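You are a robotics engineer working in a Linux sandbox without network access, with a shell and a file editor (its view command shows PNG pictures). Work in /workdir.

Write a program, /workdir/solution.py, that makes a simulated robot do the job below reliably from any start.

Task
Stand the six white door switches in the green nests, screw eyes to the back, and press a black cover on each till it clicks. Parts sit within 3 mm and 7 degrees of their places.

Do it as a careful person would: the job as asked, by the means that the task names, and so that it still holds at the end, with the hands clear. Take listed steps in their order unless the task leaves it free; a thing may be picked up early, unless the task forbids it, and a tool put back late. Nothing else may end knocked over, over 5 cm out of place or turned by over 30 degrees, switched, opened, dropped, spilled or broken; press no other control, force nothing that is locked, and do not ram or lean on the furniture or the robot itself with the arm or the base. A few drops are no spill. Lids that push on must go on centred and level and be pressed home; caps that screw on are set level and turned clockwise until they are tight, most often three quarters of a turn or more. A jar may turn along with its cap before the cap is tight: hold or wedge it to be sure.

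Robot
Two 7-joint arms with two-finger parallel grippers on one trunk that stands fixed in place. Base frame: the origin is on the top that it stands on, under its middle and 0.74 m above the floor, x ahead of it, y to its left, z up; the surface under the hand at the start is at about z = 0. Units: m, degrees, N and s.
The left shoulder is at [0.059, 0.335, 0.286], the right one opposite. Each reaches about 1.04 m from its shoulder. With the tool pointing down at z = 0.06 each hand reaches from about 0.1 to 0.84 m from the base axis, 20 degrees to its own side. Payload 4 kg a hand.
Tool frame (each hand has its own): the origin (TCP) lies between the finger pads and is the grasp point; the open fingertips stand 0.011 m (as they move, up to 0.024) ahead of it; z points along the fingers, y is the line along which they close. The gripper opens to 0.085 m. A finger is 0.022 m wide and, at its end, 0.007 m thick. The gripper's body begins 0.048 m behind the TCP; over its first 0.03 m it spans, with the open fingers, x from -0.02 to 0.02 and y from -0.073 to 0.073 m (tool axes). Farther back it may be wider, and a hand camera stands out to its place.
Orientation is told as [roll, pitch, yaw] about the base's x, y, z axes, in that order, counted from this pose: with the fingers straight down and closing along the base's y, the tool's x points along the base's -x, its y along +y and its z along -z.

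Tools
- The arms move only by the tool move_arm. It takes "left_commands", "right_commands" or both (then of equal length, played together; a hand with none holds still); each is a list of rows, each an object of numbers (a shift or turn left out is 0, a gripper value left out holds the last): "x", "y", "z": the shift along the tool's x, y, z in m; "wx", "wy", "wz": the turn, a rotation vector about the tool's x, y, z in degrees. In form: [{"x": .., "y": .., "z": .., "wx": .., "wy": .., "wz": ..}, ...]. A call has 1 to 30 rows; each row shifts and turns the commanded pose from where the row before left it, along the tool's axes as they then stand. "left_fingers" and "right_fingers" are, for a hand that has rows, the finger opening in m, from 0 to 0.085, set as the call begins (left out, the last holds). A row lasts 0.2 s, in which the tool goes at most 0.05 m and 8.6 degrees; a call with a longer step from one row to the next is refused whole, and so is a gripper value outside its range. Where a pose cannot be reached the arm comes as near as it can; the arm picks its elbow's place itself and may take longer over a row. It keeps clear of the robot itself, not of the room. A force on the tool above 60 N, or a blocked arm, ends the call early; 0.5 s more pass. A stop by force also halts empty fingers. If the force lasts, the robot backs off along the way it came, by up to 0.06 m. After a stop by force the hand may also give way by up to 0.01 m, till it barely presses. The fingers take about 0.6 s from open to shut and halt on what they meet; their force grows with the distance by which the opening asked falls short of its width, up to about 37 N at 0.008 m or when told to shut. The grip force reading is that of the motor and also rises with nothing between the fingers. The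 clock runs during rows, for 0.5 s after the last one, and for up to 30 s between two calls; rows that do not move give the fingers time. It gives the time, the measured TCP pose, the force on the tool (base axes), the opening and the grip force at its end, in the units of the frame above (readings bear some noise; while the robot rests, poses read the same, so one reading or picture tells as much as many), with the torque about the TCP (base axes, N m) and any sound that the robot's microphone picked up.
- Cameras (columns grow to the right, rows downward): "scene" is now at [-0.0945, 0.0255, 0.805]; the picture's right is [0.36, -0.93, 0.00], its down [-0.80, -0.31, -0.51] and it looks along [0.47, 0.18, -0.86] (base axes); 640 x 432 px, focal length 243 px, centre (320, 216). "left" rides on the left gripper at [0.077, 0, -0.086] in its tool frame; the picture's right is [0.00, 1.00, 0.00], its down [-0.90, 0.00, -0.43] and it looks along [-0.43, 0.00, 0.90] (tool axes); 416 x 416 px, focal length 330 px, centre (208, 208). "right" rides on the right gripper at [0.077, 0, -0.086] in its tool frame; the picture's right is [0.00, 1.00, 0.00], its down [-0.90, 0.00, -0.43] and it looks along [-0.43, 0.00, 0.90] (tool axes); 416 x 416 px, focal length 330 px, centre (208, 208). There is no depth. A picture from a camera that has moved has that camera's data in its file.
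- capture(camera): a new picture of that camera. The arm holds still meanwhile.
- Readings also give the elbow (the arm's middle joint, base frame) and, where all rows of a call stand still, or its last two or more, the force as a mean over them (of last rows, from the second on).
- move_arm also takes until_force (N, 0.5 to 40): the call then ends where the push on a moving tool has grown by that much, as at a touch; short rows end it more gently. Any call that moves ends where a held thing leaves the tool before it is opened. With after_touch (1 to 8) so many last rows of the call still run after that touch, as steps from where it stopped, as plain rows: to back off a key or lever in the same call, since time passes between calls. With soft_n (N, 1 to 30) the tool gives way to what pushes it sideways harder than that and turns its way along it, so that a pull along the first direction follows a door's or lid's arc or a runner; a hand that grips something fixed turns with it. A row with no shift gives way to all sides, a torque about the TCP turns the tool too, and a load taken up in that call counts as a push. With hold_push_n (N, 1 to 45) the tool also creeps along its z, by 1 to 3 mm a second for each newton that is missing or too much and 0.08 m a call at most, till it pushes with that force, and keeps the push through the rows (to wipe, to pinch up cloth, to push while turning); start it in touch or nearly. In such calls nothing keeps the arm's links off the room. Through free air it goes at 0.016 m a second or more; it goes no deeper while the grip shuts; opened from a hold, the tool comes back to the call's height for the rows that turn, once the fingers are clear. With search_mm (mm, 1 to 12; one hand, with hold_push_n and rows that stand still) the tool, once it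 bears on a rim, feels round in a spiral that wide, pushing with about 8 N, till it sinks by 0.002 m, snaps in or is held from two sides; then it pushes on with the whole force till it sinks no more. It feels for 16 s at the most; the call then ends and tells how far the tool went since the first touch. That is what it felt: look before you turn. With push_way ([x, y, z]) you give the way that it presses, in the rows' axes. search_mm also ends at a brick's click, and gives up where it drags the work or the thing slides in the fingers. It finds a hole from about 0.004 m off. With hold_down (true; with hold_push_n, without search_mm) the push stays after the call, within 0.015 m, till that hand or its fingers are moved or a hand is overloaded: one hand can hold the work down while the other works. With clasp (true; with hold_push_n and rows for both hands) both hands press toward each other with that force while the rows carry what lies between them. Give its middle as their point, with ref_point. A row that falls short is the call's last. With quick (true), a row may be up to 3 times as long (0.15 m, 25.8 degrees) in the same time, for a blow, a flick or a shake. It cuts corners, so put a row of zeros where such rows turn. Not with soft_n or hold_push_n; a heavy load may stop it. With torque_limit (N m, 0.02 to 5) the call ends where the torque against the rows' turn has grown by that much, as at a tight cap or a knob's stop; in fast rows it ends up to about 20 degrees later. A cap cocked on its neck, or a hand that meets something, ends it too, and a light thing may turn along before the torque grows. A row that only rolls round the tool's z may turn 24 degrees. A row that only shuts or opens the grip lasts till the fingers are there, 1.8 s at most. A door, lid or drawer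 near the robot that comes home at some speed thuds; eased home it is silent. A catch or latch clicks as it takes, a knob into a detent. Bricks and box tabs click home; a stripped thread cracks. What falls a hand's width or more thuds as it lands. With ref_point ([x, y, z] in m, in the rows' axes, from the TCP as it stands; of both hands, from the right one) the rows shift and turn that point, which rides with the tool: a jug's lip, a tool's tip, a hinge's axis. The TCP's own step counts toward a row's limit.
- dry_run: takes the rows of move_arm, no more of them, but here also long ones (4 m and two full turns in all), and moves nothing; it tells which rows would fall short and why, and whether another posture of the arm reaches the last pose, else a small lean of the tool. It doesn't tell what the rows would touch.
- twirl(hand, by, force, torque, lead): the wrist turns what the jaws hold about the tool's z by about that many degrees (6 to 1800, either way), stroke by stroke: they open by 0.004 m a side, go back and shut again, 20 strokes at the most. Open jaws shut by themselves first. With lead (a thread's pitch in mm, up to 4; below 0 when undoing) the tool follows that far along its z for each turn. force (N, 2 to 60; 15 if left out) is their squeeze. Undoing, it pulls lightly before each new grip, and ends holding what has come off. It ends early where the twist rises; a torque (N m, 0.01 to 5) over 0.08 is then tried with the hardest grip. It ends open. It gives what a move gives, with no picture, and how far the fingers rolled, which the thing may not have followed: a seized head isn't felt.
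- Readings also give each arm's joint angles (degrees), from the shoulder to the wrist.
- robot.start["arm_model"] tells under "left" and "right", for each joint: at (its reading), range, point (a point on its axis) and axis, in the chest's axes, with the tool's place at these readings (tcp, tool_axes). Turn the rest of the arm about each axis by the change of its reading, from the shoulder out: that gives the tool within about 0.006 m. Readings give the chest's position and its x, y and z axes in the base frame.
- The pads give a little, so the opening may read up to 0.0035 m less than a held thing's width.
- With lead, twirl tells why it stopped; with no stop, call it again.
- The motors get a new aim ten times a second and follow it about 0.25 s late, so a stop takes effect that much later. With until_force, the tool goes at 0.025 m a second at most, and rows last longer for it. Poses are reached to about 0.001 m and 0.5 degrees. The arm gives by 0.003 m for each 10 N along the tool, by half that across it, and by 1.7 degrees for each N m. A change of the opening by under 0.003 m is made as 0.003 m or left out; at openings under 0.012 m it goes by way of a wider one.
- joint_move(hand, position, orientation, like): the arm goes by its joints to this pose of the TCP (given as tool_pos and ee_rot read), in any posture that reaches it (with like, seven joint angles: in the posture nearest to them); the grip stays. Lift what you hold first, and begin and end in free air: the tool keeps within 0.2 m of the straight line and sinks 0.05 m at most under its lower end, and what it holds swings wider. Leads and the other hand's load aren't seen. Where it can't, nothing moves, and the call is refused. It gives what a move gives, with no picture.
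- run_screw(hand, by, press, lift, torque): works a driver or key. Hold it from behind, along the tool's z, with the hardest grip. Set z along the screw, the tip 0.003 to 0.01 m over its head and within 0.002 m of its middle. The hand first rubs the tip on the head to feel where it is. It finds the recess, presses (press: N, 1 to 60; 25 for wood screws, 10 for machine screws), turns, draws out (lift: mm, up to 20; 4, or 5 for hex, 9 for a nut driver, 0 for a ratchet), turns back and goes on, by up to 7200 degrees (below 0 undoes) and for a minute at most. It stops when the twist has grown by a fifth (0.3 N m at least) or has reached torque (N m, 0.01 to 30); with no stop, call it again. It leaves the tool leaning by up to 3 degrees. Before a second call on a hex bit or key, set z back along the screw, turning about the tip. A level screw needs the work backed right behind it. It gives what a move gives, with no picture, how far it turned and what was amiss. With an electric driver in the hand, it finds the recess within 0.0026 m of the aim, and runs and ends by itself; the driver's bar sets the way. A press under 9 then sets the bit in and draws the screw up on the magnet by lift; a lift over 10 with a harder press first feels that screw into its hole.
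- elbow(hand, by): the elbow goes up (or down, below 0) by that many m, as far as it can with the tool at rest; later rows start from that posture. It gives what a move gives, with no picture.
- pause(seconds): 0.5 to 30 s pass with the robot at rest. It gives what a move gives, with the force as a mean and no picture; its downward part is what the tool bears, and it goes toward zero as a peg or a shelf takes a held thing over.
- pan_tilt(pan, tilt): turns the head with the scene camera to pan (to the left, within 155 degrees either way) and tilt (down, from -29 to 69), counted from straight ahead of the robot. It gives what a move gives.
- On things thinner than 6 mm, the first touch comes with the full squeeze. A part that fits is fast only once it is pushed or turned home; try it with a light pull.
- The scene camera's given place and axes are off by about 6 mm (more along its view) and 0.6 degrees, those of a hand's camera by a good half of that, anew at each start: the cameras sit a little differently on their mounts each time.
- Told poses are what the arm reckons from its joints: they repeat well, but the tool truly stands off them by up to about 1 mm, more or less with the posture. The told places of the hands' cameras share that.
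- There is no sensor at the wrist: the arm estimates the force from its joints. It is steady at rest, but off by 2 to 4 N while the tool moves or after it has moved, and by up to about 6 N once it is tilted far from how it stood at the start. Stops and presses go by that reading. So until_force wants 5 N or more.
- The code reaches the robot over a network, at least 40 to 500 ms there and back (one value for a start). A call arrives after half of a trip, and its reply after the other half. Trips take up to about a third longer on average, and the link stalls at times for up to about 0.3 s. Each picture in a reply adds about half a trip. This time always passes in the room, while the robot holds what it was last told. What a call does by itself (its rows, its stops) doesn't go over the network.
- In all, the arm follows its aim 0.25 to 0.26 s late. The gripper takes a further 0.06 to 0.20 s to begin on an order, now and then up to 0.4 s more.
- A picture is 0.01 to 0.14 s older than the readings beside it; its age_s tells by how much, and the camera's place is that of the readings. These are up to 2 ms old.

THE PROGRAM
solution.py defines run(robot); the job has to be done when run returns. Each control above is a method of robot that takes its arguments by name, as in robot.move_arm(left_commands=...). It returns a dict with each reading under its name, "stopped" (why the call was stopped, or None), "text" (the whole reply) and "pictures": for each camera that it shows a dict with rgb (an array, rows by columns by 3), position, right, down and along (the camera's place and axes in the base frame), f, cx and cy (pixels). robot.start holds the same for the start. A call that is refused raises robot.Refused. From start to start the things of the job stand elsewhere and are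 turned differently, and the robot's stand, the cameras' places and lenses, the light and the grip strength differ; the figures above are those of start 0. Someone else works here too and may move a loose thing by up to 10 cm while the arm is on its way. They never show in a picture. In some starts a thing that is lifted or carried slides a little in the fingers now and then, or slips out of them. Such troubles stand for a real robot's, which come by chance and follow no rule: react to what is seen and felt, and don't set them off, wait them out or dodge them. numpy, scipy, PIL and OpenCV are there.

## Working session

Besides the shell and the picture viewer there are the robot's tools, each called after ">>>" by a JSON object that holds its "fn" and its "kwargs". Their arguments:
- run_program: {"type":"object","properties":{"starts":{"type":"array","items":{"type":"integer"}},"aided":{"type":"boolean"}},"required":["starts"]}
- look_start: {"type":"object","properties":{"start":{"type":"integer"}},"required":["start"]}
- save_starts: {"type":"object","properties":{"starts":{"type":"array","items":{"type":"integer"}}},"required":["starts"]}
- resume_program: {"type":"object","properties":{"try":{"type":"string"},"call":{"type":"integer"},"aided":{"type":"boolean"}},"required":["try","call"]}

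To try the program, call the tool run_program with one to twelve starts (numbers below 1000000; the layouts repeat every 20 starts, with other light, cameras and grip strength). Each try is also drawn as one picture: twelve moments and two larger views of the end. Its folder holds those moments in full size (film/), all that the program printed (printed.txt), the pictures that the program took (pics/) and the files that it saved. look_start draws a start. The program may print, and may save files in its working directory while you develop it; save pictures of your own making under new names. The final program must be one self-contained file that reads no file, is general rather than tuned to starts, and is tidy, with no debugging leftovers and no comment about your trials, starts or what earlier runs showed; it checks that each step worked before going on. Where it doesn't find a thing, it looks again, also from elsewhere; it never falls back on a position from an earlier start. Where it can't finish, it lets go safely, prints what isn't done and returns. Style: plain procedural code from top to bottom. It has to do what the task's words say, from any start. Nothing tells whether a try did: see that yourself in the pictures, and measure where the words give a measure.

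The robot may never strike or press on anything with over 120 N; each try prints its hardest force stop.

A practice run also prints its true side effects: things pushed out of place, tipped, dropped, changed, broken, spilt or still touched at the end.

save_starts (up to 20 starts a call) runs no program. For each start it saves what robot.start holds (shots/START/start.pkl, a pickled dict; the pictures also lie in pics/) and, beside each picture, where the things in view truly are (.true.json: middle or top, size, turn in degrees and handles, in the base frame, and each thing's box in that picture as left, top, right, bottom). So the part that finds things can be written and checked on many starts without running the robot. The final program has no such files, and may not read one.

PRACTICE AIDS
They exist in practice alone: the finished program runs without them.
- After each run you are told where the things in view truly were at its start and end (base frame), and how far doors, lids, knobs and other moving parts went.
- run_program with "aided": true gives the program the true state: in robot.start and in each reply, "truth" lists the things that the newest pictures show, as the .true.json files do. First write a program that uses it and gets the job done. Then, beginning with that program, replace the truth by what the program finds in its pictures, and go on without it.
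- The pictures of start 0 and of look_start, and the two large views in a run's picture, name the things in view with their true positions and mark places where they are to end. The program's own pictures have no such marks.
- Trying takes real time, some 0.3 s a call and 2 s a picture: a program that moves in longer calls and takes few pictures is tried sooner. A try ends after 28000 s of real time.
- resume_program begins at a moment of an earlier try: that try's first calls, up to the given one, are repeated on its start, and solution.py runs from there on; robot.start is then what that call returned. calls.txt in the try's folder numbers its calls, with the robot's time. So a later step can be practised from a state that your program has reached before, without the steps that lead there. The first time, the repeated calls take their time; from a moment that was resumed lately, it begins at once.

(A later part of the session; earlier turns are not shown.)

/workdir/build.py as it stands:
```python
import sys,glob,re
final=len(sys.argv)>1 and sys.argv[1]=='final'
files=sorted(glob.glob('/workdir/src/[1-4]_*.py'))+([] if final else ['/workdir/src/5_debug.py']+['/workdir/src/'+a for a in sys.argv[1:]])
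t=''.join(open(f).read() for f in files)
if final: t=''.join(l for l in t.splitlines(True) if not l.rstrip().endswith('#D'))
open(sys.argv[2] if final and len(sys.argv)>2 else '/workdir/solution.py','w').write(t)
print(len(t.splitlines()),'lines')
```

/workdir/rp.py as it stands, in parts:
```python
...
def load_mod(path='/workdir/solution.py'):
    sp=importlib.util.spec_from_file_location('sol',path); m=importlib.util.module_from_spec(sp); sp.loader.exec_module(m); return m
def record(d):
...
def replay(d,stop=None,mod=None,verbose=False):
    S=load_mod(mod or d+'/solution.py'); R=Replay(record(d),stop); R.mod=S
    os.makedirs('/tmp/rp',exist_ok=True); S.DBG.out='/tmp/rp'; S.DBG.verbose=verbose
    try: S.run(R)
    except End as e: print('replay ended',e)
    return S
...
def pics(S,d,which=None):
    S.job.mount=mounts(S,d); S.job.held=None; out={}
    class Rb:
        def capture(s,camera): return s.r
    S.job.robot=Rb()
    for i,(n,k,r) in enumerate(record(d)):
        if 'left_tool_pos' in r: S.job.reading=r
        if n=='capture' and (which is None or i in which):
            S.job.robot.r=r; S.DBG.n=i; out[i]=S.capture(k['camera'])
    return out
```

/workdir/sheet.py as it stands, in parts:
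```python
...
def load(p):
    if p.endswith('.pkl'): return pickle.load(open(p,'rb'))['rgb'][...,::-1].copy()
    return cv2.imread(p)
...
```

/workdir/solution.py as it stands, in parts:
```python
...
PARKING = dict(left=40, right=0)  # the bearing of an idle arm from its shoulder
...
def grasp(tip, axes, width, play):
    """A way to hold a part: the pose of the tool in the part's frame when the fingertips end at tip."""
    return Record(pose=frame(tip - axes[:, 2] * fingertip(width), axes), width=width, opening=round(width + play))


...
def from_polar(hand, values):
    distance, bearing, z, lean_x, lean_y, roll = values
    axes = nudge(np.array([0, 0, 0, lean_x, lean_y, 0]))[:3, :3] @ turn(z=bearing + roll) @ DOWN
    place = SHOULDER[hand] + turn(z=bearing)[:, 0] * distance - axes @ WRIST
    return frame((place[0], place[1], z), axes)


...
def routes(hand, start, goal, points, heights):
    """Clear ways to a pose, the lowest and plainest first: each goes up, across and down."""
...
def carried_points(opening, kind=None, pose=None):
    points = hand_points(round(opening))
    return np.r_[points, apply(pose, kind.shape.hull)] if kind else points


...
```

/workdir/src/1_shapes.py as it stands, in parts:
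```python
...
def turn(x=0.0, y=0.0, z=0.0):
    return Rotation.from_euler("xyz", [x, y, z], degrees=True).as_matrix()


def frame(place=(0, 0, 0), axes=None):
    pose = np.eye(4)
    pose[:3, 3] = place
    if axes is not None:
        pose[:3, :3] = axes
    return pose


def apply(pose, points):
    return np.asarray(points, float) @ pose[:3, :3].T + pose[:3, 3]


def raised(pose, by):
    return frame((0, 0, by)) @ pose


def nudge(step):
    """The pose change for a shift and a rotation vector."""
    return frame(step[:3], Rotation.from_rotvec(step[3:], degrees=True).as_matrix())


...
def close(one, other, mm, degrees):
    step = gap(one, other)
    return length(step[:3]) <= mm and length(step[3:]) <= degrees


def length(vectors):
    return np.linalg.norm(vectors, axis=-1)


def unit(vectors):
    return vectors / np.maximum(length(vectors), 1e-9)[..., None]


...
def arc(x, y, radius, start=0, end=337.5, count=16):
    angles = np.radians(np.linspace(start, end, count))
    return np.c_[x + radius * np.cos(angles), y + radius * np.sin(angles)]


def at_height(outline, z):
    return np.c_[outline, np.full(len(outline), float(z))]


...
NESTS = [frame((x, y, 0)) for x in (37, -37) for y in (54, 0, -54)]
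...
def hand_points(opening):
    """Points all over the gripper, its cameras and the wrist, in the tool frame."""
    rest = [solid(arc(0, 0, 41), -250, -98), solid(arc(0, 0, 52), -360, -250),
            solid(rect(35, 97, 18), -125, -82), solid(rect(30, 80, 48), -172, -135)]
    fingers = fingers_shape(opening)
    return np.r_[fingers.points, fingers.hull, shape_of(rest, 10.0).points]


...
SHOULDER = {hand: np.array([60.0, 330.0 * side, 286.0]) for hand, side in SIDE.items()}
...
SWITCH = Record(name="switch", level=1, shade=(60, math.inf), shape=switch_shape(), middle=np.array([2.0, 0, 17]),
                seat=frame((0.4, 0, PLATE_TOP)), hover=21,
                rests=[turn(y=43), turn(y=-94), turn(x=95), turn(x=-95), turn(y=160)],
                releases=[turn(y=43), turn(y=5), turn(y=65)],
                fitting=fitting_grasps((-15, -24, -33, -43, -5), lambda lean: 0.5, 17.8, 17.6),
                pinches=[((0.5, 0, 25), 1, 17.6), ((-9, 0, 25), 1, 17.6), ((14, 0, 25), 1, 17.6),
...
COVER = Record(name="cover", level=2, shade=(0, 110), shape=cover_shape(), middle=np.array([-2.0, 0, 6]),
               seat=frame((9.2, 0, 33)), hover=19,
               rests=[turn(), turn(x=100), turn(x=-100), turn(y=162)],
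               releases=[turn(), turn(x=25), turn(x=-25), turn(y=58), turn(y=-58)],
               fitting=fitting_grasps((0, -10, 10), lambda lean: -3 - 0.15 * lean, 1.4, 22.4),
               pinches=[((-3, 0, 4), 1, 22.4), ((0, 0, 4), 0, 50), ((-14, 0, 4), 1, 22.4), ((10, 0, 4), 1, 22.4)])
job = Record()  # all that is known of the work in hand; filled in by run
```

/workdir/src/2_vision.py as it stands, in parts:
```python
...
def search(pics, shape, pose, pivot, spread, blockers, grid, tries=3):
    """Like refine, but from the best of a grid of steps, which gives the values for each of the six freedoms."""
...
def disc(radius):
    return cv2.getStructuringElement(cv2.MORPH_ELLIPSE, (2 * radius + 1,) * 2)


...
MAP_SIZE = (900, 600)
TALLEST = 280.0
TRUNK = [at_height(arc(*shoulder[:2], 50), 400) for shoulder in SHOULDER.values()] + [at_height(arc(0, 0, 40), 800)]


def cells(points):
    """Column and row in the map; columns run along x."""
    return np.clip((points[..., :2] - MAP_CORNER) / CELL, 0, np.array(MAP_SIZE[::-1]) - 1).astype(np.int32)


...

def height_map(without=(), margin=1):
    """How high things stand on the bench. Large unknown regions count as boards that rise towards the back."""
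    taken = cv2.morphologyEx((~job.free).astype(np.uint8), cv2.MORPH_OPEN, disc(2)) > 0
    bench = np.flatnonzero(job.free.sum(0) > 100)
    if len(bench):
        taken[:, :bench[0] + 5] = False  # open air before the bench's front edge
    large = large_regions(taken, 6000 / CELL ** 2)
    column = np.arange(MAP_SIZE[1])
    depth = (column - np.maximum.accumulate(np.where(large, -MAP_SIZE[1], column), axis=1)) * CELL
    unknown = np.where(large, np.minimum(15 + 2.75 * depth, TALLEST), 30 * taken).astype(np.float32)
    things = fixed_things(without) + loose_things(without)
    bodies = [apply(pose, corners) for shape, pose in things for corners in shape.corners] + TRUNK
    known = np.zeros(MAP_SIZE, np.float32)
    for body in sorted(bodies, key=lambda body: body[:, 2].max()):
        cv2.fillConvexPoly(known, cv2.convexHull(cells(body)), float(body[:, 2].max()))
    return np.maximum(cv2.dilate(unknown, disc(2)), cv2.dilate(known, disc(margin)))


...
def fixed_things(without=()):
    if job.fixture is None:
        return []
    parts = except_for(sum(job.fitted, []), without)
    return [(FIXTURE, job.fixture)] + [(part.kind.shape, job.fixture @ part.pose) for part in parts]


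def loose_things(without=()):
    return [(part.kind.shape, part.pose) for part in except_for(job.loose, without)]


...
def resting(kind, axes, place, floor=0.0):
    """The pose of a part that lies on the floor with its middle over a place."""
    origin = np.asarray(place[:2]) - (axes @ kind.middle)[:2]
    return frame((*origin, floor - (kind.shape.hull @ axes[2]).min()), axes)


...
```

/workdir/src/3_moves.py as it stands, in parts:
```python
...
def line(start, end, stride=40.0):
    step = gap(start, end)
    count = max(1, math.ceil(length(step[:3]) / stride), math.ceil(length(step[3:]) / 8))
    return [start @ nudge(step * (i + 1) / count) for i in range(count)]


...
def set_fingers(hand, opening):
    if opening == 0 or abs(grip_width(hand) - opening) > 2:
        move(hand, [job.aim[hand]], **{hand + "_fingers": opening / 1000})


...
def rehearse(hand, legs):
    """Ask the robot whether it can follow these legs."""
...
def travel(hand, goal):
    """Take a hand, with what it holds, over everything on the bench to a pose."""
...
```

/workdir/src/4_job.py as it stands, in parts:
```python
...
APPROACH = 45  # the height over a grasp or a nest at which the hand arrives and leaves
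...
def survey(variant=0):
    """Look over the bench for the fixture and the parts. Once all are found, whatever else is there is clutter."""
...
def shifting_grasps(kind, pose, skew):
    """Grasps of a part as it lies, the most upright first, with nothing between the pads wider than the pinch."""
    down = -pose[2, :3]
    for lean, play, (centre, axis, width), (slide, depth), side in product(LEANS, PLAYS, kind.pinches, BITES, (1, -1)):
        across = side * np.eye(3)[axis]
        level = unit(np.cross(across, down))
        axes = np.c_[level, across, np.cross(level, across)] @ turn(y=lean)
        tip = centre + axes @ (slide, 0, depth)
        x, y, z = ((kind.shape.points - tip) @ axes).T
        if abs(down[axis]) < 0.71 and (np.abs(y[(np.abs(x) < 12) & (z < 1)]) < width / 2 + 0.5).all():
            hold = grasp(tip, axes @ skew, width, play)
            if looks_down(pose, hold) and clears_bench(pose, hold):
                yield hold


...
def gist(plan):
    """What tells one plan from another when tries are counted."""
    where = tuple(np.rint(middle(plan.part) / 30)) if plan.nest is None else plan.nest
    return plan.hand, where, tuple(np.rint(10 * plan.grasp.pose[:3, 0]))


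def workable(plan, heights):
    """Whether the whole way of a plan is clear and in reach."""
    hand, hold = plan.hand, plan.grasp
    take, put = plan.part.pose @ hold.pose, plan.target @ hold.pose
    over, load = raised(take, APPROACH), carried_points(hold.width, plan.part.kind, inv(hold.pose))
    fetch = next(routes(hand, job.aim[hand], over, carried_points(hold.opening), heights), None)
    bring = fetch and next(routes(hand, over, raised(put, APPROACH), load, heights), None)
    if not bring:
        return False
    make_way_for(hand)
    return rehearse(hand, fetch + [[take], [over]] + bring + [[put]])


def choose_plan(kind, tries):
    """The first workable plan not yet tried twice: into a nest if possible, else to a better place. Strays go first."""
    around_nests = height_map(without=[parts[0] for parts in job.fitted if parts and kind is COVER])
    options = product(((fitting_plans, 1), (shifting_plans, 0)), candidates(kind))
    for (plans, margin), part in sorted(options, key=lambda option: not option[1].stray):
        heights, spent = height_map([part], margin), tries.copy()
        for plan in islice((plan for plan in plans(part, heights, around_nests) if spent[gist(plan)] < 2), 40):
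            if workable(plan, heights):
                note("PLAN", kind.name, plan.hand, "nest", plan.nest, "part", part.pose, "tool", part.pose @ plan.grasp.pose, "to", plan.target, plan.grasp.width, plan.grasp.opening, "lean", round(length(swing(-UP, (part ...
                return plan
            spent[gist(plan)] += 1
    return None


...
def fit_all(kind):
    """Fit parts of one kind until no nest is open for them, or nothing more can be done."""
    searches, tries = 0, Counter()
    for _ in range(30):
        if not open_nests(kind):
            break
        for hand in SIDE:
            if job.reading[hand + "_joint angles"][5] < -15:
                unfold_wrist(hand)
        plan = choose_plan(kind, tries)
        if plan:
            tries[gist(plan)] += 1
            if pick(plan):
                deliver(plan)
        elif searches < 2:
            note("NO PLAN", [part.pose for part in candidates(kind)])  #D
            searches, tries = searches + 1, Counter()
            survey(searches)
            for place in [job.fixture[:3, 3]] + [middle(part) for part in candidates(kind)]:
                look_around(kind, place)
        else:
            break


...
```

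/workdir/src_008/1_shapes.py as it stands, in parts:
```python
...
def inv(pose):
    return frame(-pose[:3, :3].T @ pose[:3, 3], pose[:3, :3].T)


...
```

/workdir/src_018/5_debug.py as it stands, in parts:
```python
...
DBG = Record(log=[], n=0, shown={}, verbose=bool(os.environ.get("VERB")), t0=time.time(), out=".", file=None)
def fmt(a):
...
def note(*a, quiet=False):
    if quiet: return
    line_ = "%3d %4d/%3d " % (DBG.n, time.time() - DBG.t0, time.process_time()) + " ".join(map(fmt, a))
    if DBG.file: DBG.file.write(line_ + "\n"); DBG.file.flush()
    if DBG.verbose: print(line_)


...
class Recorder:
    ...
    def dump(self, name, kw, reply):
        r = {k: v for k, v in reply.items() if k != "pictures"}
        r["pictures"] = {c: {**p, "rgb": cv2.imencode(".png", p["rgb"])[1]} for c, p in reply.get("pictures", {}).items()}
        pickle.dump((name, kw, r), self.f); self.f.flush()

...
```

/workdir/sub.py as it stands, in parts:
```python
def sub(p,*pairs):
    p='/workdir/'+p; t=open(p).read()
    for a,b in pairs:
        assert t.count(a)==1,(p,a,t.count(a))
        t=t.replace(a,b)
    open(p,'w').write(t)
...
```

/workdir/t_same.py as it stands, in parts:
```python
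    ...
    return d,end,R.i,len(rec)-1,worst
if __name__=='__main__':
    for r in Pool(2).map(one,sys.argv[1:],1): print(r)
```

>>> {"fn": "run_program", "kwargs": {"starts": [205], "aided": true}}

```text
start 205: the program ran to its end; ended at 267 s after 433 calls; force stops 0; side effects: none; picture: runs/021_start205/film.png
truly, at the start (base frame, m): white door switch middle [0.242, -0.011, 0.008], turned 13.0 degrees; white door switch middle [0.242, -0.076, 0.008], turned 1.0 degrees; white door switch middle [0.322, -0.013, 0.008], turned -20.0 degrees; white door switch middle [0.322, -0.076, 0.008], turned -4.0 degrees; white door switch middle [0.402, -0.013, 0.008], turned -20.0 degrees; white door switch middle [0.402, -0.076, 0.008], turned 7.0 degrees; black switch cover middle [0.286, 0.333, 0.008], turned 71.0 degrees; black switch cover middle [0.163, 0.014, 0.008], turned 44.0 degrees; black switch cover middle [0.203, 0.424, 0.008], turned 133.0 degrees; black switch cover middle [0.152, 0.34, 0.008], turned -144.0 degrees; black switch cover middle [0.15, 0.09, 0.008], turned -92.0 degrees; black switch cover middle [0.394, 0.336, 0.008], turned 123.0 degrees; fifth switch plunger middle [0.405, -0.014, 0.031], slid to 0.0 (shut 0.0, open 0.008); third switch plunger middle [0.325, -0.014, 0.031], slid to 0.0 (shut 0.0, open 0.008); sixth switch plunger middle [0.406, -0.075, 0.031], slid to 0.0 (shut 0.0, open 0.008); fourth switch plunger middle [0.326, -0.076, 0.031], slid to 0.0 (shut 0.0, open 0.008)
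truly, at the end (base frame, m): white door switch middle [0.242, -0.011, 0.008], turned 13.0 degrees; white door switch middle [0.242, -0.076, 0.008], turned 1.0 degrees; white door switch middle [0.322, -0.013, 0.008], turned -20.0 degrees; white door switch middle [0.322, -0.076, 0.008], turned -4.0 degrees; white door switch middle [0.402, -0.013, 0.008], turned -20.0 degrees; white door switch middle [0.402, -0.076, 0.008], turned 7.0 degrees; black switch cover middle [0.286, 0.333, 0.008], turned 71.0 degrees; black switch cover middle [0.163, 0.014, 0.008], turned 44.0 degrees; black switch cover middle [0.203, 0.424, 0.008], turned 133.0 degrees; black switch cover middle [0.152, 0.34, 0.008], turned -144.0 degrees; black switch cover middle [0.15, 0.09, 0.008], turned -92.0 degrees; second cover tip middle [0.153, 0.005, 0.018], slid to 0.0 (shut 0.0, open 0.004); first switch plunger middle [0.246, -0.011, 0.031], slid to 0.0 (shut 0.0, open 0.008); third switch plunger middle [0.325, -0.014, 0.031], slid to 0.0 (shut 0.0, open 0.008); leaflet middle [0.537, -0.38, 0.133], turned -90.0 degrees; second switch plunger middle [0.246, -0.076, 0.031], slid to 0.0 (shut 0.0, open 0.008)
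truly, parts that move: fifth switch plunger slides from 0 (shut) to 8 (open) mm: 0 at the start, 0 to 0 on the way, 0 at the end; third switch plunger slides from 0 (shut) to 8 (open) mm: 0 at the start, 0 to 0 on the way, 0 at the end; sixth switch plunger slides from 0 (shut) to 8 (open) mm: 0 at the start, 0 to 0 on the way, 0 at the end; fourth switch plunger slides from 0 (shut) to 8 (open) mm: 0 at the start, 0 to 0 on the way, 0 at the end; sixth cover tip slides from 0 (shut) to 4 (open) mm: 0 at the start, 0 to 0 on the way, 0 at the end; first cover tip slides from 0 (shut) to 4 (open) mm: 0 at the start, 0 to 0 on the way, 0 at the end; fifth cover tip slides from 0 (shut) to 4 (open) mm: 0 at the start, 0 to 0 on the way, 0 at the end; second cover tip slides from 0 (shut) to 4 (open) mm: 0 at the start, 0 to 0 on the way, 0 at the end
stopped early
```

```bash
cd /workdir; cat > t_probe.py <<'E'
from rp import *
import collections
S=load_mod(); D=pickle.load(open('runs/021_start205/probe.pkl','rb'))
print(len(D), collections.Counter((h,re.search(r'\(row \d+: ([^;]*);',str(a))[1][:40] if a else None) for h,_,_,a,_ in D))
r=record('runs/021_start205')[0][2]; print([ (np.round(j['point'],3),np.round(j['axis'],2)) for j in list(r['arm_model']['left']['joints'] if 'joints' in r['arm_model']['left'] else r['arm_model']['left'].values())[:3] if isinstance(j,dict)])
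B=[]
for h,pose,path,a,rd in D:
    if not a or 'body' not in a or not S.close(pose,S.frame(np.array(rd[h+'_tool_pos'])*1000,S.turn(*rd[h+'_ee_rot'])@S.DOWN),3,2): continue
    m=re.search(r'\(row (\d+):.*short by ([\d.]+) m and ([\d.]+)',a); k=int(m[1])-1; short=float(m[2])*1000
    way=S.unit(path[1][:3,3]-path[0][:3,3]); b=path[k].copy(); b[:3,3]-=way*short
    B.append((h,b,k))
pickle.dump(B,open('/tmp/B.pkl','wb'))
P=S.hand_points(37)
import matplotlib; matplotlib.use('Agg'); import matplotlib.pyplot as plt
fig,ax=plt.subplots(1,3,figsize=(12,5))
for h,b,k in B:
    p=S.apply(b,P); d=S.length(p[:,:2]-(59,335)); i=d.argmin()
    c='r' if h=='right' else 'b'
    ax[0].plot(d[i],p[i,2],c+'.'); ax[1].plot(d[i],P[i,2],c+'.'); ax[2].plot(p[i,0],p[i,1],c+'.')
ax[0].set_title('radial gap vs height'); ax[1].set_title('vs tool z'); ax[2].axis('equal'); plt.savefig('v/a.png',dpi=80)
E
python3 t_probe.py
```

```text
336 Counter({('right', "the arm would meet the robot's body"): 120, ('left', 'joint 4 at its end (1 is at the shoulder'): 102, ('left', "the arm would meet the robot's body"): 54, ('right', 'the arm would meet the other arm'): 48, ('left', 'joint 4, 7 at its end (1 is at the shoul'): 12})
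[]Traceback (most recent call last):
  File "/workdir/t_probe.py", line 14, in <module>
    import matplotlib; matplotlib.use('Agg'); import matplotlib.pyplot as plt
    ^^^^^^^^^^^^^^^^^
ModuleNotFoundError: No module named 'matplotlib'
```

```bash
cd /workdir; python3 - <<'E'
t=open('t_probe.py').read(); t=t[:t.index('import matplotlib')]
t+='''
print(r['arm_model']['left'] if 0 else str(r['arm_model']['left'])[:700])
last=None
for h,b,k in B:
    p=S.apply(b,P); d=S.length(p[:,:2]-(59,335)); i=d.argmin()
    ax=S.apply(b,[(0,0,-z) for z in range(0,360,10)]); da=S.length(ax[:,:2]-(59,335))
    key=(h,round(b[0,2],2))
    if key!=last: print('\\n'+h[0],'lean %.0f'%np.degrees(np.arccos(-b[2,2])),end=': '); n=0
    last=key; n+=1
    if n<6: print('%d@z%d t%s'%(d[i],p[i,2],S.fmt(P[i].round().astype(int))),end=' | ')
'''
open('t_probe.py','w').write(t)
E
python3 t_probe.py | cut -c1-720
```

```text
336 Counter({('right', "the arm would meet the robot's body"): 120, ('left', 'joint 4 at its end (1 is at the shoulder'): 102, ('left', "the arm would meet the robot's body"): 54, ('right', 'the arm would meet the other arm'): 48, ('left', 'joint 4, 7 at its end (1 is at the shoul'): 12})
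[]
{'at': [4.68, 14.56, 33.34, 97.55, -8.44, 70.4, -149.34], 'range': [[-175.0, 175.0], [-126.0, 126.0], [-175.0, 175.0], [2.0, 145.0], [-175.0, 175.0], [-117.0, 117.0], [-175.0, 175.0]], 'point': [[0.06, 0.33, -0.1283], [0.0604, 0.3354, 0.0], [0.1137, 0.3374, 0.2037], [0.1693, 0.3275, 0.4064], [0.3412, 0.422, 0.3356], [0.4271, 0.4728, 0.3001], [0.4272, 0.4726, 0.1326]], 'axis': [[0.0, 0.0, -1.0], [0.0816, 0.9967, 0.0], [0.2505, -0.0205, 0.9679], [-0.4621, 0.876, 0.1382], [0.8104, 0.4803, -0.3354], [-0.5099, 0.8602, -0.0002], [0.0002, -0.0001, -1.0]], 'slides': [False, False, False, False, False, False, False], 'tcp': [0.4273, 0.4726, -0.0094], 'tool_axes': [[-1.0, 0.0, -0.0002], [0.0, 1.0, -0.

r lean 14: 50@z163 t(97 -18 -87) | 50@z188 t(97 -18 -87) | 47@z166 t(97 -18 -87) | 51@z210 t(75 -48 -135) | 50@z241 t(80 -48 -140) | 
r lean 21: 52@z173 t(-20 -68 -78) | 44@z228 t(-20 -68 -78) | 53@z173 t(-20 -68 -78) | 56@z197 t(-20 -68 -78) | 57@z172 t(-20 -68 -78) | 
r lean 40: 56@z132 t(8 -32 17) | 57@z108 t(8 -32 17) | 57@z134 t(8 -32 17) | 56@z71 t(20 -50 -21) | 56@z43 t(8 -32 17) | 
r lean 24: 55@z195 t(20 50 -21) | 59@z46 t(11 26 23) | 56@z95 t(20 50 -21) | 56@z120 t(20 50 -21) | 55@z149 t(20 50 -21) | 
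r lean 24: 60@z35 t(11 26 23) | 60@z39 t(11 26 23) | 50@z195 t(97 18 -87) | 51@z186 t(92 18 -82) | 58@z207 t(80 48 -140) | 
r lean 2: 54@z183 t(-20 -68 -78) | 57@z144 t(-6 -68 -78) | 58@z163 t(-14 -68 -78) | 60@z148 t(-6 -68 -78) | 57@z149 t(-20 -68 -78) | 
r lean 27: 68@z31 t(-11 26 23) | 66@z31 t(-11 20 23) | 59@z30 t(-11 -18 23) | 70@z63 t(-20 44 -19) | 64@z27 t(-11 18 23) | 
r lean 16: 56@z164 t(20 68 -78) | 57@z160 t(20 68 -78) | 56@z164 t(20 68 -78) | 57@z162 t(20 68 -78) | 55@z187 t(20 68 -78) | 
r lean 12: 51@z155 t(97 -18 -87) | 51@z180 t(97 -18 -87) | 49@z217 t(80 -48 -140) | 51@z179 t(97 -18 -87) | 54@z256 t(80 -48 -140) | 
r lean 9: 65@z92 t(-20 -50 -21) | 52@z148 t(-20 -53 -30) | 67@z86 t(-20 -50 -21) | 53@z88 t(-20 -50 -21) | 51@z143 t(-20 -51 -26) | 
r lean 14: 74@z215 t(-40 -4 -98) | 78@z93 t(-20 -30 -13) | 77@z104 t(-20 28 -13) | 76@z126 t(-20 -28 -13) | 77@z184 t(-40 4 -98) | 
r lean 6: 57@z167 t(-20 -68 -78) | 56@z169 t(-20 -68 -78) | 58@z141 t(-2 -68 -78) | 57@z207 t(-20 -68 -78) | 55@z165 t(-10 -68 -78) | 
r lean 40: 58@z154 t(97 18 -87) | 58@z178 t(97 18 -87) | 57@z154 t(97 18 -87) | 58@z165 t(97 18 -87) | 58@z164 t(97 18 -87) | 
l lean 16: 80@z125 t(-11 18 23) | 
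l lean 32: 57@z142 t(8 -32 17) | 57@z64 t(-8 -32 17) | 57@z116 t(20 -50 -21) | 58@z107 t(6 -32 17) | 58@z117 t(20 -50 -21) | 
l lean 33: 60@z138 t(11 -26 23) | 59@z76 t(11 -26 23) | 57@z108 t(11 -26 23) | 59@z146 t(11 -26 23) | 59@z78 t(11 -26 23) | 
l lean 25: 54@z178 t(20 -50 -21) | 55@z107 t(8 -32 17) | 54@z175 t(20 -50 -21) | 
l lean 26: 56@z185 t(20 50 -21) | 56@z149 t(20 50 -21) | 55@z152 t(20 50 -21) | 56@z178 t(20 50 -21) | 57@z150 t(20 50 -21) | 
l lean 19: 58@z229 t(20 -68 -78) | 57@z174 t(2 -50 -21) | 
l lean 33: 59@z139 t(-11 -18 23) | 57@z142 t(-11 26 23) | 60@z54 t(-11 26 23) | 60@z76 t(-11 26 23) | 58@z135 t(-11 -18 23) | 
l lean 37: 51@z203 t(97 -18 -87) | 63@z243 t(97 -18 -87) | 
l lean 20: 56@z291 t(80 48 -140) | 54@z178 t(20 50 -21) | 52@z176 t(20 50 -21) | 
l lean 24: 60@z223 t(20 68 -78) | 63@z228 t(-2 68 -78) | 
l lean 22: 47@z247 t(97 -18 -87) | 51@z247 t(97 -18 -87) | 44@z246 t(97 -18 -87) | 42@z245 t(97 -18 -87) | 
l lean 35: 53@z197 t(20 -53 -30) | 52@z151 t(20 -50 -21) | 45@z221 t(92 -18 -82) | 
```

```bash
cd /workdir; export OMP_NUM_THREADS=1; cat > q.py <<'E'
from rp import *
S=load_mod(); rec=record('runs/020_start205'); P=S.hand_points(37)
for i,(n,k,r) in enumerate(rec):
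    if 'left_tool_pos' in r and n!='dry_run': cur=r
    if n=='dry_run' and i>285 and i<353:
        h=list(k)[0].split('_')[0]; a=r.get(h+' hand would fall short')
        if not a and i>315: continue
        pose=S.frame(np.array(cur[h+'_tool_pos'])*1000,S.turn(*cur[h+'_ee_rot'])@S.DOWN); path=[]
        for row in k[h+'_commands']:
            pose=pose@S.nudge(np.array([row[x] for x in('x','y','z','wx','wy','wz')])*(1000,1000,1000,1,1,1)); path.append(pose)
        gaps=[S.length(S.apply(b,P)[:,:2]-(59,335)).min() for b in path]
        if a:
            m=re.search(r'row (\d+):.*short by ([\d.]+) m',a); j=int(m[1])-1; b=path[j]; p=S.apply(b,P); d=S.length(p[:,:2]-(59,335)); q=d.argmin()
            print(i,h[0],'row',j+1,'of',len(path),'short',m[2],'gap %.0f z%.0f'%(d[q],p[q,2]),P[q].round(),'tcp',b[:3,3].round(),'wrist',S.apply(b,S.WRIST).round(),'mingap %.0f'%min(gaps))
        else: print(i,h[0],'ok mingap %.0f'%min(gaps),len(path))
E
python3 q.py
```

```text
288 r row 11 of 27 short 0.01 gap 52 z427 [ -48.  -20. -355.] tcp [162. 348.  72.] wrist [162. 348. 381.] mingap 52
289 r row 7 of 21 short 0.009 gap 53 z427 [ -48.  -20. -355.] tcp [163. 349.  72.] wrist [163. 349. 381.] mingap 53
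290 r ok mingap 60 22
292 r row 11 of 27 short 0.01 gap 52 z426 [ -48.  -20. -355.] tcp [162. 348.  71.] wrist [161. 348. 380.] mingap 52
293 r row 7 of 21 short 0.009 gap 53 z426 [ -48.  -20. -355.] tcp [163. 349.  71.] wrist [163. 349. 380.] mingap 53
294 r row 11 of 22 short 0.007 gap 60 z62 [  8. -32.  17.] tcp [155. 336.  70.] wrist [276. 169. 300.] mingap 60
295 r ok mingap 227 26
297 l ok mingap 59 23
299 r row 8 of 20 short 0.012 gap 51 z426 [ -48.  -20. -355.] tcp [161. 348.  71.] wrist [160. 348. 380.] mingap 51
300 r row 8 of 22 short 0.01 gap 52 z425 [ -48.  -20. -355.] tcp [162. 349.  70.] wrist [162. 349. 379.] mingap 52
301 r row 12 of 19 short 0.006 gap 59 z61 [  8. -32.  17.] tcp [154. 336.  69.] wrist [275. 168. 299.] mingap 59
302 l row 14 of 23 short 0.007 gap 60 z63 [  8. -32.  17.] tcp [155. 336.  70.] wrist [277. 168. 299.] mingap 59
303 r row 11 of 25 short 0.004 gap 60 z63 [  8. -32.  17.] tcp [156. 334.  68.] wrist [295. 142. 267.] mingap 60
304 l row 15 of 24 short 0.006 gap 61 z64 [  8. -32.  17.] tcp [156. 333.  69.] wrist [296. 142. 267.] mingap 61
305 r row 11 of 18 short 0.004 gap 60 z63 [  8. -32.  17.] tcp [156. 334.  68.] wrist [295. 142. 267.] mingap 60
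306 l row 8 of 19 short 0.006 gap 61 z64 [  8. -32.  17.] tcp [156. 333.  69.] wrist [296. 142. 267.] mingap 61
307 r row 12 of 19 short 0.036 gap 62 z19 [  8. -32.  17.] tcp [157. 331.  22.] wrist [311. 119. 185.] mingap 62
308 l row 8 of 19 short 0.004 gap 62 z65 [  8. -32.  17.] tcp [158. 331.  68.] wrist [312. 119. 231.] mingap 62
309 r row 9 of 25 short 0.039 gap 62 z19 [  8. -32.  17.] tcp [157. 331.  22.] wrist [311. 119. 185.] mingap 62
310 l row 5 of 26 short 0.004 gap 62 z65 [  8. -32.  17.] tcp [158. 331.  68.] wrist [312. 119. 231.] mingap 62
311 r row 8 of 20 short 0.013 gap 50 z426 [ -48.  -20. -355.] tcp [161. 348.  71.] wrist [160. 348. 380.] mingap 50
312 r row 8 of 22 short 0.012 gap 51 z425 [ -48.  -20. -355.] tcp [162. 349.  70.] wrist [162. 349. 379.] mingap 51
313 r row 8 of 20 short 0.007 gap 51 z431 [ -40.  -33. -360.] tcp [161. 348.  71.] wrist [160. 348. 380.] mingap 51
314 r row 8 of 22 short 0.006 gap 52 z430 [ -40.  -33. -360.] tcp [162. 349.  70.] wrist [162. 349. 379.] mingap 52
315 l ok mingap 99 15
351 r row 8 of 20 short 0.009 gap 53 z326 [ -48.  -20. -255.] tcp [162. 348.  71.] wrist [162. 348. 380.] mingap 53
```

```bash
cd /workdir; python3 - <<'E'
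from sub import *
sub('src/2_vision.py',('''TRUNK = [at_height(arc(*shoulder[:2], 50), 400) for shoulder in SHOULDER.values()] + [at_height(arc(0, 0, 40), 800)]
''','''TRUNK = [at_height(arc(*column), 800) for column in ((59, 335, 64), (59, -335, 64), (0, 0, 40))]  # with room to spare
'''))
E
cat > src/x_reach.py <<'E'


# ---- test: plan for made-up covers, moving the empty hands through the plans
def assemble():
    survey(0)
    rng = np.random.default_rng(int(job.robot.start["pictures"]["scene"]["rgb"].sum()))
    real = [part for part in job.loose if part.kind is COVER]
    job.loose = [part for part in job.loose if part.kind is SWITCH]
    others = list(job.loose)
    for k in range(40):
        order = rng.permutation(6)
        done = order[:rng.choice([0, 3, 5, 5])]
        job.fitted = [[Record(kind=q, pose=NESTS[i] @ q.seat) for q in (SWITCH, COVER)[:1 + (i in done)]] for i in range(6)]
        while True:
            centre = (59, 335, 0) if k % 4 else (0, 0, 0)
            place = centre + turn(z=rng.uniform(-125, 100) if k % 4 else rng.uniform(-30, 100))[:, 0] * rng.uniform(88, 125)
            if cv2.dilate(height_map(), disc(10))[tuple(cells(place)[::-1])] < 1: break
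        part = Record(kind=COVER, pose=resting(COVER, turn(z=rng.uniform(0, 360)), place), score=0.8, stray=False, seen=None)
        job.loose = others + [part]
        tries, n0, t0, result = Counter(), DBG.n, time.process_time(), "NONE"
        for attempt in range(8):
            plan = choose_plan(COVER, tries)
            if plan is None: break
            tries[gist(plan)] += 1
            hold, hand = plan.grasp, plan.hand
            over = raised(part.pose @ hold.pose, APPROACH)
            set_fingers(hand, hold.opening)
            if travel(hand, over) and rehearse(hand, [line(over, part.pose @ hold.pose, 15)]):
                set_fingers(hand, 22 if hold.width < 30 else 50)
                if travel(hand, raised(plan.target @ hold.pose, APPROACH + 20)):
                    result = "ok %s %s" % (hand, plan.nest)
                    break
        note("REACH", k, result, "attempts", attempt + 1, "calls", DBG.n - n0, "cpu %.0f" % (time.process_time() - t0), part.pose, "dist %.0f" % length(place - centre))
    raise Stop
E
python3 build.py x_reach.py
```

```text
1596 lines
```

>>> {"fn": "run_program", "kwargs": {"starts": [205,208], "aided": true}}

```text
start 205: the program ran to its end; ended at 683 s after 445 calls; force stops 0; side effects: none; picture: runs/022_start205/film.png
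truly, at the start (base frame, m): white door switch middle [0.242, -0.011, 0.008], turned 13.0 degrees; white door switch middle [0.242, -0.076, 0.008], turned 1.0 degrees; white door switch middle [0.322, -0.013, 0.008], turned -20.0 degrees; white door switch middle [0.322, -0.076, 0.008], turned -4.0 degrees; white door switch middle [0.402, -0.013, 0.008], turned -20.0 degrees; white door switch middle [0.402, -0.076, 0.008], turned 7.0 degrees; black switch cover middle [0.286, 0.333, 0.008], turned 71.0 degrees; black switch cover middle [0.163, 0.014, 0.008], turned 44.0 degrees; black switch cover middle [0.203, 0.424, 0.008], turned 133.0 degrees; black switch cover middle [0.152, 0.34, 0.008], turned -144.0 degrees; black switch cover middle [0.15, 0.09, 0.008], turned -92.0 degrees; black switch cover middle [0.394, 0.336, 0.008], turned 123.0 degrees; fifth switch plunger middle [0.405, -0.014, 0.031], slid to 0.0 (shut 0.0, open 0.008); third switch plunger middle [0.325, -0.014, 0.031], slid to 0.0 (shut 0.0, open 0.008); sixth switch plunger middle [0.406, -0.075, 0.031], slid to 0.0 (shut 0.0, open 0.008); fourth switch plunger middle [0.326, -0.076, 0.031], slid to 0.0 (shut 0.0, open 0.008)
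truly, at the end (base frame, m): white door switch middle [0.242, -0.011, 0.008], turned 13.0 degrees; white door switch middle [0.242, -0.076, 0.008], turned 1.0 degrees; white door switch middle [0.322, -0.013, 0.008], turned -20.0 degrees; white door switch middle [0.322, -0.076, 0.008], turned -4.0 degrees; white door switch middle [0.402, -0.013, 0.008], turned -20.0 degrees; white door switch middle [0.402, -0.076, 0.008], turned 7.0 degrees; black switch cover middle [0.286, 0.333, 0.008], turned 71.0 degrees; black switch cover middle [0.163, 0.014, 0.008], turned 44.0 degrees; black switch cover middle [0.203, 0.424, 0.008], turned 133.0 degrees; black switch cover middle [0.152, 0.34, 0.008], turned -144.0 degrees; black switch cover middle [0.15, 0.09, 0.008], turned -92.0 degrees; black switch cover middle [0.394, 0.336, 0.008], turned 123.0 degrees; fifth cover tip middle [0.151, 0.104, 0.018], slid to 0.0 (shut 0.0, open 0.004); second cover tip middle [0.153, 0.005, 0.018], slid to 0.0 (shut 0.0, open 0.004); first switch plunger middle [0.246, -0.011, 0.031], slid to 0.0 (shut 0.0, open 0.008); third switch plunger middle [0.325, -0.014, 0.031], slid to 0.0 (shut 0.0, open 0.008)
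truly, parts that move: fifth switch plunger slides from 0 (shut) to 8 (open) mm: 0 at the start, 0 to 0 on the way, 0 at the end; third switch plunger slides from 0 (shut) to 8 (open) mm: 0 at the start, 0 to 0 on the way, 0 at the end; sixth switch plunger slides from 0 (shut) to 8 (open) mm: 0 at the start, 0 to 0 on the way, 0 at the end; fourth switch plunger slides from 0 (shut) to 8 (open) mm: 0 at the start, 0 to 0 on the way, 0 at the end; sixth cover tip slides from 0 (shut) to 4 (open) mm: 0 at the start, 0 to 0 on the way, 0 at the end; first cover tip slides from 0 (shut) to 4 (open) mm: 0 at the start, 0 to 0 on the way, 0 at the end; fifth cover tip slides from 0 (shut) to 4 (open) mm: 0 at the start, 0 to 0 on the way, 0 at the end; second cover tip slides from 0 (shut) to 4 (open) mm: 0 at the start, 0 to 0 on the way, 0 at the end
stopped early

start 208: the program ran to its end; ended at 633 s after 355 calls; force stops 0; side effects: none; picture: runs/022_start208/film.png
truly, at the start (base frame, m): white door switch middle [0.242, 0.089, 0.008], turned 13.0 degrees; white door switch middle [0.242, 0.024, 0.008], turned 1.0 degrees; white door switch middle [0.322, 0.087, 0.008], turned -20.0 degrees; white door switch middle [0.322, 0.024, 0.008], turned -4.0 degrees; white door switch middle [0.402, 0.087, 0.008], turned -20.0 degrees; white door switch middle [0.402, 0.024, 0.008], turned 7.0 degrees; black switch cover middle [0.163, 0.272, 0.008], turned -24.0 degrees; black switch cover middle [0.484, 0.474, 0.008], turned -146.0 degrees; black switch cover middle [0.207, 0.216, 0.008], turned 9.0 degrees; black switch cover middle [0.378, 0.388, 0.008], turned -88.0 degrees; sixth switch plunger middle [0.406, 0.025, 0.031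], slid to 0.0 (shut 0.0, open 0.008); fourth switch plunger middle [0.326, 0.024, 0.031], slid to 0.0 (shut 0.0, open 0.008); fifth switch plunger middle [0.405, 0.086, 0.031], slid to 0.0 (shut 0.0, open 0.008); third switch plunger middle [0.325, 0.086, 0.031], slid to 0.0 (shut 0.0, open 0.008); second cover tip middle [0.496, 0.482, 0.018], slid to 0.0 (shut 0.0, open 0.004); leaflet middle [0.551, 0.156, 0.133], turned -89.0 degrees
truly, at the end (base frame, m): white door switch middle [0.242, 0.024, 0.008], turned 1.0 degrees; white door switch middle [0.322, 0.087, 0.008], turned -20.0 degrees; white door switch middle [0.322, 0.024, 0.008], turned -4.0 degrees; white door switch middle [0.402, 0.087, 0.008], turned -20.0 degrees; white door switch middle [0.402, 0.024, 0.008], turned 7.0 degrees; black switch cover middle [0.163, 0.272, 0.008], turned -24.0 degrees; black switch cover middle [0.484, 0.474, 0.008], turned -146.0 degrees; black switch cover middle [0.207, 0.216, 0.008], turned 9.0 degrees; black switch cover middle [0.378, 0.388, 0.008], turned -88.0 degrees; fourth cover tip middle [0.194, 0.214, 0.018], slid to 0.0 (shut 0.0, open 0.004); first cover tip middle [0.15, 0.278, 0.018], slid to 0.0 (shut 0.0, open 0.004); second switch plunger middle [0.246, 0.024, 0.031], slid to 0.0 (shut 0.0, open 0.008); fourth switch plunger middle [0.326, 0.024, 0.031], slid to 0.0 (shut 0.0, open 0.008); fifth switch plunger middle [0.405, 0.086, 0.031], slid to 0.0 (shut 0.0, open 0.008); sixth switch plunger middle [0.406, 0.025, 0.031], slid to 0.0 (shut 0.0, open 0.008); leaflet middle [0.551, 0.156, 0.133], turned -89.0 degrees
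truly, parts that move: sixth switch plunger slides from 0 (shut) to 8 (open) mm: 0 at the start, 0 to 0 on the way, 0 at the end; fourth switch plunger slides from 0 (shut) to 8 (open) mm: 0 at the start, 0 to 0 on the way, 0 at the end; fifth switch plunger slides from 0 (shut) to 8 (open) mm: 0 at the start, 0 to 0 on the way, 0 at the end; third switch plunger slides from 0 (shut) to 8 (open) mm: 0 at the start, 0 to 0 on the way, 0 at the end; second cover tip slides from 0 (shut) to 4 (open) mm: 0 at the start, 0 to 0 on the way, 0 at the end; sixth cover tip slides from 0 (shut) to 4 (open) mm: 0 at the start, 0 to 0 on the way, 0 at the end; fifth cover tip slides from 0 (shut) to 4 (open) mm: 0 at the start, 0 to 0 on the way, 0 at the end; third cover tip slides from 0 (shut) to 4 (open) mm: 0 at the start, 0 to 0 on the way, 0 at the end
stopped early
```

```bash
cd /workdir; cat > t_reach.sh <<'E'
for d in "$@"; do grep REACH runs/$d/log.txt | sed -E 's/^.*REACH //; s/ 0\.0\|0\.0 0\.0//; s/\.[0-9]([ >])/\1/g; s/attempts/a/; s/calls/c/' > /tmp/r.txt; echo "$d: $(grep -c ' ok ' /tmp/r.txt) ok of $(wc -l < /tmp/r.txt); direct $(grep -cE ' ok \w+ [0-9]' /tmp/r.txt)"; awk '/NONE/ || !/ a 1 / || / c [0-9][0-9] / && !/ c 1[0-4] /' /tmp/r.txt; grep "dry run" runs/$d/log.txt | sed -E 's/.*dry run (\w+).*\(row [0-9]+: ([^;]*);.*/\1 \2/' | sort | uniq -c; done
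E
bash t_reach.sh 022_start205 022_start208
```

```text
022_start205: 34 ok of 40; direct 9
10 NONE a 1 c 0 cpu 13 <19 229 -83> dist 111
11 ok right None a 5 c 15 cpu 7 <147 329 105> dist 90
14 NONE a 1 c 0 cpu 2 <107 416 58> dist 93
19 ok right None a 5 c 16 cpu 7 <155 323 -68> dist 96
21 NONE a 3 c 29 cpu 10 <80 233 74> dist 105
23 ok right None a 3 c 16 cpu 16 <9 235 -137> dist 109
25 ok left None a 3 c 12 cpu 6 <120 401 -9> dist 90
29 ok right None a 1 c 15 cpu 1 <103 259 121> dist 89
30 ok right None a 3 c 10 cpu 4 <82 220 -157> dist 116
31 NONE a 1 c 0 cpu 3 <80 423 84> dist 89
34 NONE a 1 c 1 cpu 5 <36 247 -103> dist 88
35 ok left None a 3 c 25 cpu 5 <140 396 149> dist 103
36 ok right None a 1 c 24 cpu 2 <60 94 -101> dist 114
37 ok right None a 1 c 16 cpu 1 <119 242 94> dist 112
38 NONE a 3 c 9 cpu 7 <137 381 127> dist 92
     31 right joint 6, 7 at its end (1 is at the shoulder)
     49 right joint 7 at its end (1 is at the shoulder)
      3 right the arm would meet the robot's body
022_start208: 31 ok of 40; direct 12
3 NONE a 1 c 0 cpu 7 <10 251 168> dist 96
9 NONE a 1 c 0 cpu 3 <134 413 -127> dist 111
11 NONE a 1 c 0 cpu 2 <113 407 66> dist 89
13 NONE a 1 c 0 cpu 7 <6 258 31> dist 94
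17 NONE a 5 c 9 cpu 9 <71 423 -166> dist 90
19 ok right None a 3 c 28 cpu 5 <153 327 145> dist 96
26 NONE a 1 c 0 cpu 2 <123 413 22> dist 100
30 ok right None a 1 c 16 cpu 1 <143 292 -35> dist 92
34 NONE a 1 c 0 cpu 7 <34 247 -6> dist 91
37 NONE a 1 c 0 cpu 5 <60 247 63> dist 89
38 NONE a 1 c 0 cpu 2 <140 384 124> dist 95
39 ok right None a 3 c 11 cpu 4 <110 238 -0> dist 108
     30 right the arm would meet the robot's body
```

```bash
cd /workdir; export OMP_NUM_THREADS=1; python3 - <<'E'
from sub import *
sub('src/2_vision.py',('''((59, 335, 64), (59, -335, 64), (0, 0, 40))]  # with room to spare''','''((59, 335, 65), (59, -335, 65), (0, 0, 42))]  # with room to spare'''),
('''    things = fixed_things(without) + loose_things(without)
    bodies = [apply(pose, corners) for shape, pose in things for corners in shape.corners] + TRUNK
    known = np.zeros(MAP_SIZE, np.float32)
    for body in sorted(bodies, key=lambda body: body[:, 2].max()):
        cv2.fillConvexPoly(known, cv2.convexHull(cells(body)), float(body[:, 2].max()))
    return np.maximum(cv2.dilate(unknown, disc(2)), cv2.dilate(known, disc(margin)))
''','''    things = fixed_things(without) + loose_things(without)
    known = tops([apply(pose, corners) for shape, pose in things for corners in shape.corners])
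    return np.max([cv2.dilate(unknown, disc(2)), cv2.dilate(known, disc(margin)), tops(TRUNK)], 0)
'''),
('''def height_map(''','''def tops(bodies):
    """A map of the heights of convex bodies, each given by its corners."""
    heights = np.zeros(MAP_SIZE, np.float32)
    for body in sorted(bodies, key=lambda body: body[:, 2].max()):
        cv2.fillConvexPoly(heights, cv2.convexHull(cells(body)), float(body[:, 2].max()))
    return heights


def height_map('''))
sub('src/4_job.py',('''def workable(plan, heights):
    """Whether the whole way of a plan is clear and in reach."""
    hand, hold = plan.hand, plan.grasp
    take, put = plan.part.pose @ hold.pose, plan.target @ hold.pose
    over, load = raised(take, APPROACH), carried_points(hold.width, plan.part.kind, inv(hold.pose))
    fetch = next(routes(hand, job.aim[hand], over, carried_points(hold.opening), heights), None)
''','''def workable(plan):
    """Whether the whole way of a plan is clear and in reach."""
    hand, hold, heights = plan.hand, plan.grasp, height_map([plan.part])
    take, put = plan.part.pose @ hold.pose, plan.target @ hold.pose
    over, load = raised(take, APPROACH), carried_points(hold.width + 2, plan.part.kind, inv(hold.pose))
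    fetch = next(routes(hand, job.aim[hand], over, carried_points(hold.opening + 2), heights), None)
'''),('if workable(plan, heights):','if workable(plan):'))
E
python3 build.py; cp solution.py /tmp/m0.py
cat > t_near.py <<'E'
from rp import *
import time,collections
from multiprocessing import Pool
def setup(mod,d='runs/022_start208'):
    S=load_mod(mod); S.show=lambda *a:None; S.DBG.file=None
    if not os.path.exists('/tmp/near_state.pkl'):
        T=replay(d,stop=int([l for l in open(d+'/log.txt') if 'SURVEY' in l][0].split()[0]))
        pickle.dump(dict(fixture=T.job.fixture,free=T.job.free,clutter=T.job.clutter,reading={k:v for k,v in T.job.reading.items() if k!='pictures'},aim=T.job.aim),open('/tmp/near_state.pkl','wb'))
    vars(S.job).update(pickle.load(open('/tmp/near_state.pkl','rb')),parked={'left','right'},held=None)
    S.rehearse=lambda *a:True; S.make_way_for=lambda h:None
    S.job.aim={h:S.from_polar(h,(380,S.PARKING[h],340,0,0,180)) for h in S.SIDE}
    for h in S.SIDE: S.job.reading[h+'_joint angles']=[0]*7
    return S
def one(a):
    mod,k=a; S=CACHE.get(mod) or CACHE.setdefault(mod,setup(mod)); rng=np.random.default_rng(k)
    done=rng.permutation(6)[:5]; S.job.loose=[]
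    S.job.fitted=[[S.Record(kind=q,pose=S.NESTS[i]@q.seat) for q in (S.SWITCH,S.COVER)[:1+(i in done)]] for i in range(6)]
    b,r,yaw=rng.uniform(-125,90),rng.uniform(88,112),rng.uniform(0,360)
    part=S.Record(kind=S.COVER,pose=S.resting(S.COVER,S.turn(z=yaw),(59,335,0)+S.turn(z=b)[:,0]*r),score=.8,stray=False,seen=None); S.job.loose=[part]
    t=time.time(); plan=S.choose_plan(S.COVER,collections.Counter())
    return k,plan and (plan.hand,plan.nest,plan.grasp.width),round(b),round(r),round((yaw-b+180)%360-180),round(time.time()-t)
CACHE={}
if __name__=='__main__':
    setup(sys.argv[1]); ks=list(range(100))
    for mod in sys.argv[1:]:
        R=Pool(2).map(one,[(mod,k) for k in ks],1); bad=[r for r in R if not r[1]]
        print(mod,len(bad),'of',len(R),'fail; max time',max(r[5] for r in R),' (bearing,dist,rel yaw):',' '.join('%d/%d/%d'%r[2:5] for r in sorted(bad,key=lambda r:r[2])),flush=True); ks=[r[0] for r in bad] if mod==sys.argv[1] else ks
E
sed 's/if looks_down(pose, hold) and clears_bench(pose, hold):/if clears_bench(pose, hold):/' /tmp/m0.py > /tmp/m1.py
sed 's/^SKEWS = (.*/SKEWS = (turn(), turn(z=7), turn(z=-7), turn(x=5), turn(x=-5), turn(x=18), turn(x=-18), turn(z=20), turn(z=-20))/' /tmp/m0.py > /tmp/m2.py
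sed 's/(59, 335, 65)/(59, 335, 60)/' /tmp/m0.py > /tmp/m3.py
rm -f /tmp/near_state.pkl; time python3 t_near.py /tmp/m0.py /tmp/m1.py /tmp/m2.py /tmp/m3.py
```

```text
1567 lines
replay ended 27 dry_run
/tmp/m0.py 18 of 100 fail; max time 28  (bearing,dist,rel yaw): -117/90/163 -115/102/168 -115/96/-150 -106/103/99 11/93/5 14/90/-174 15/100/-91 21/89/-2 24/110/161 27/98/-28 28/108/169 33/99/-99 50/110/169 55/97/150 76/90/151 79/90/-78 83/96/-11 85/92/-177
/tmp/m1.py 4 of 18 fail; max time 28  (bearing,dist,rel yaw): -117/90/163 -115/96/-150 -106/103/99 79/90/-78
/tmp/m2.py 18 of 18 fail; max time 35  (bearing,dist,rel yaw): -117/90/163 -115/102/168 -115/96/-150 -106/103/99 11/93/5 14/90/-174 15/100/-91 21/89/-2 24/110/161 27/98/-28 28/108/169 33/99/-99 50/110/169 55/97/150 76/90/151 79/90/-78 83/96/-11 85/92/-177
/tmp/m3.py 12 of 18 fail; max time 27  (bearing,dist,rel yaw): -117/90/163 -115/102/168 -115/96/-150 -106/103/99 14/90/-174 15/100/-91 21/89/-2 28/108/169 55/97/150 76/90/151 83/96/-11 85/92/-177
real	5m12.090s
user	9m1.792s
sys	0m1.516s
```

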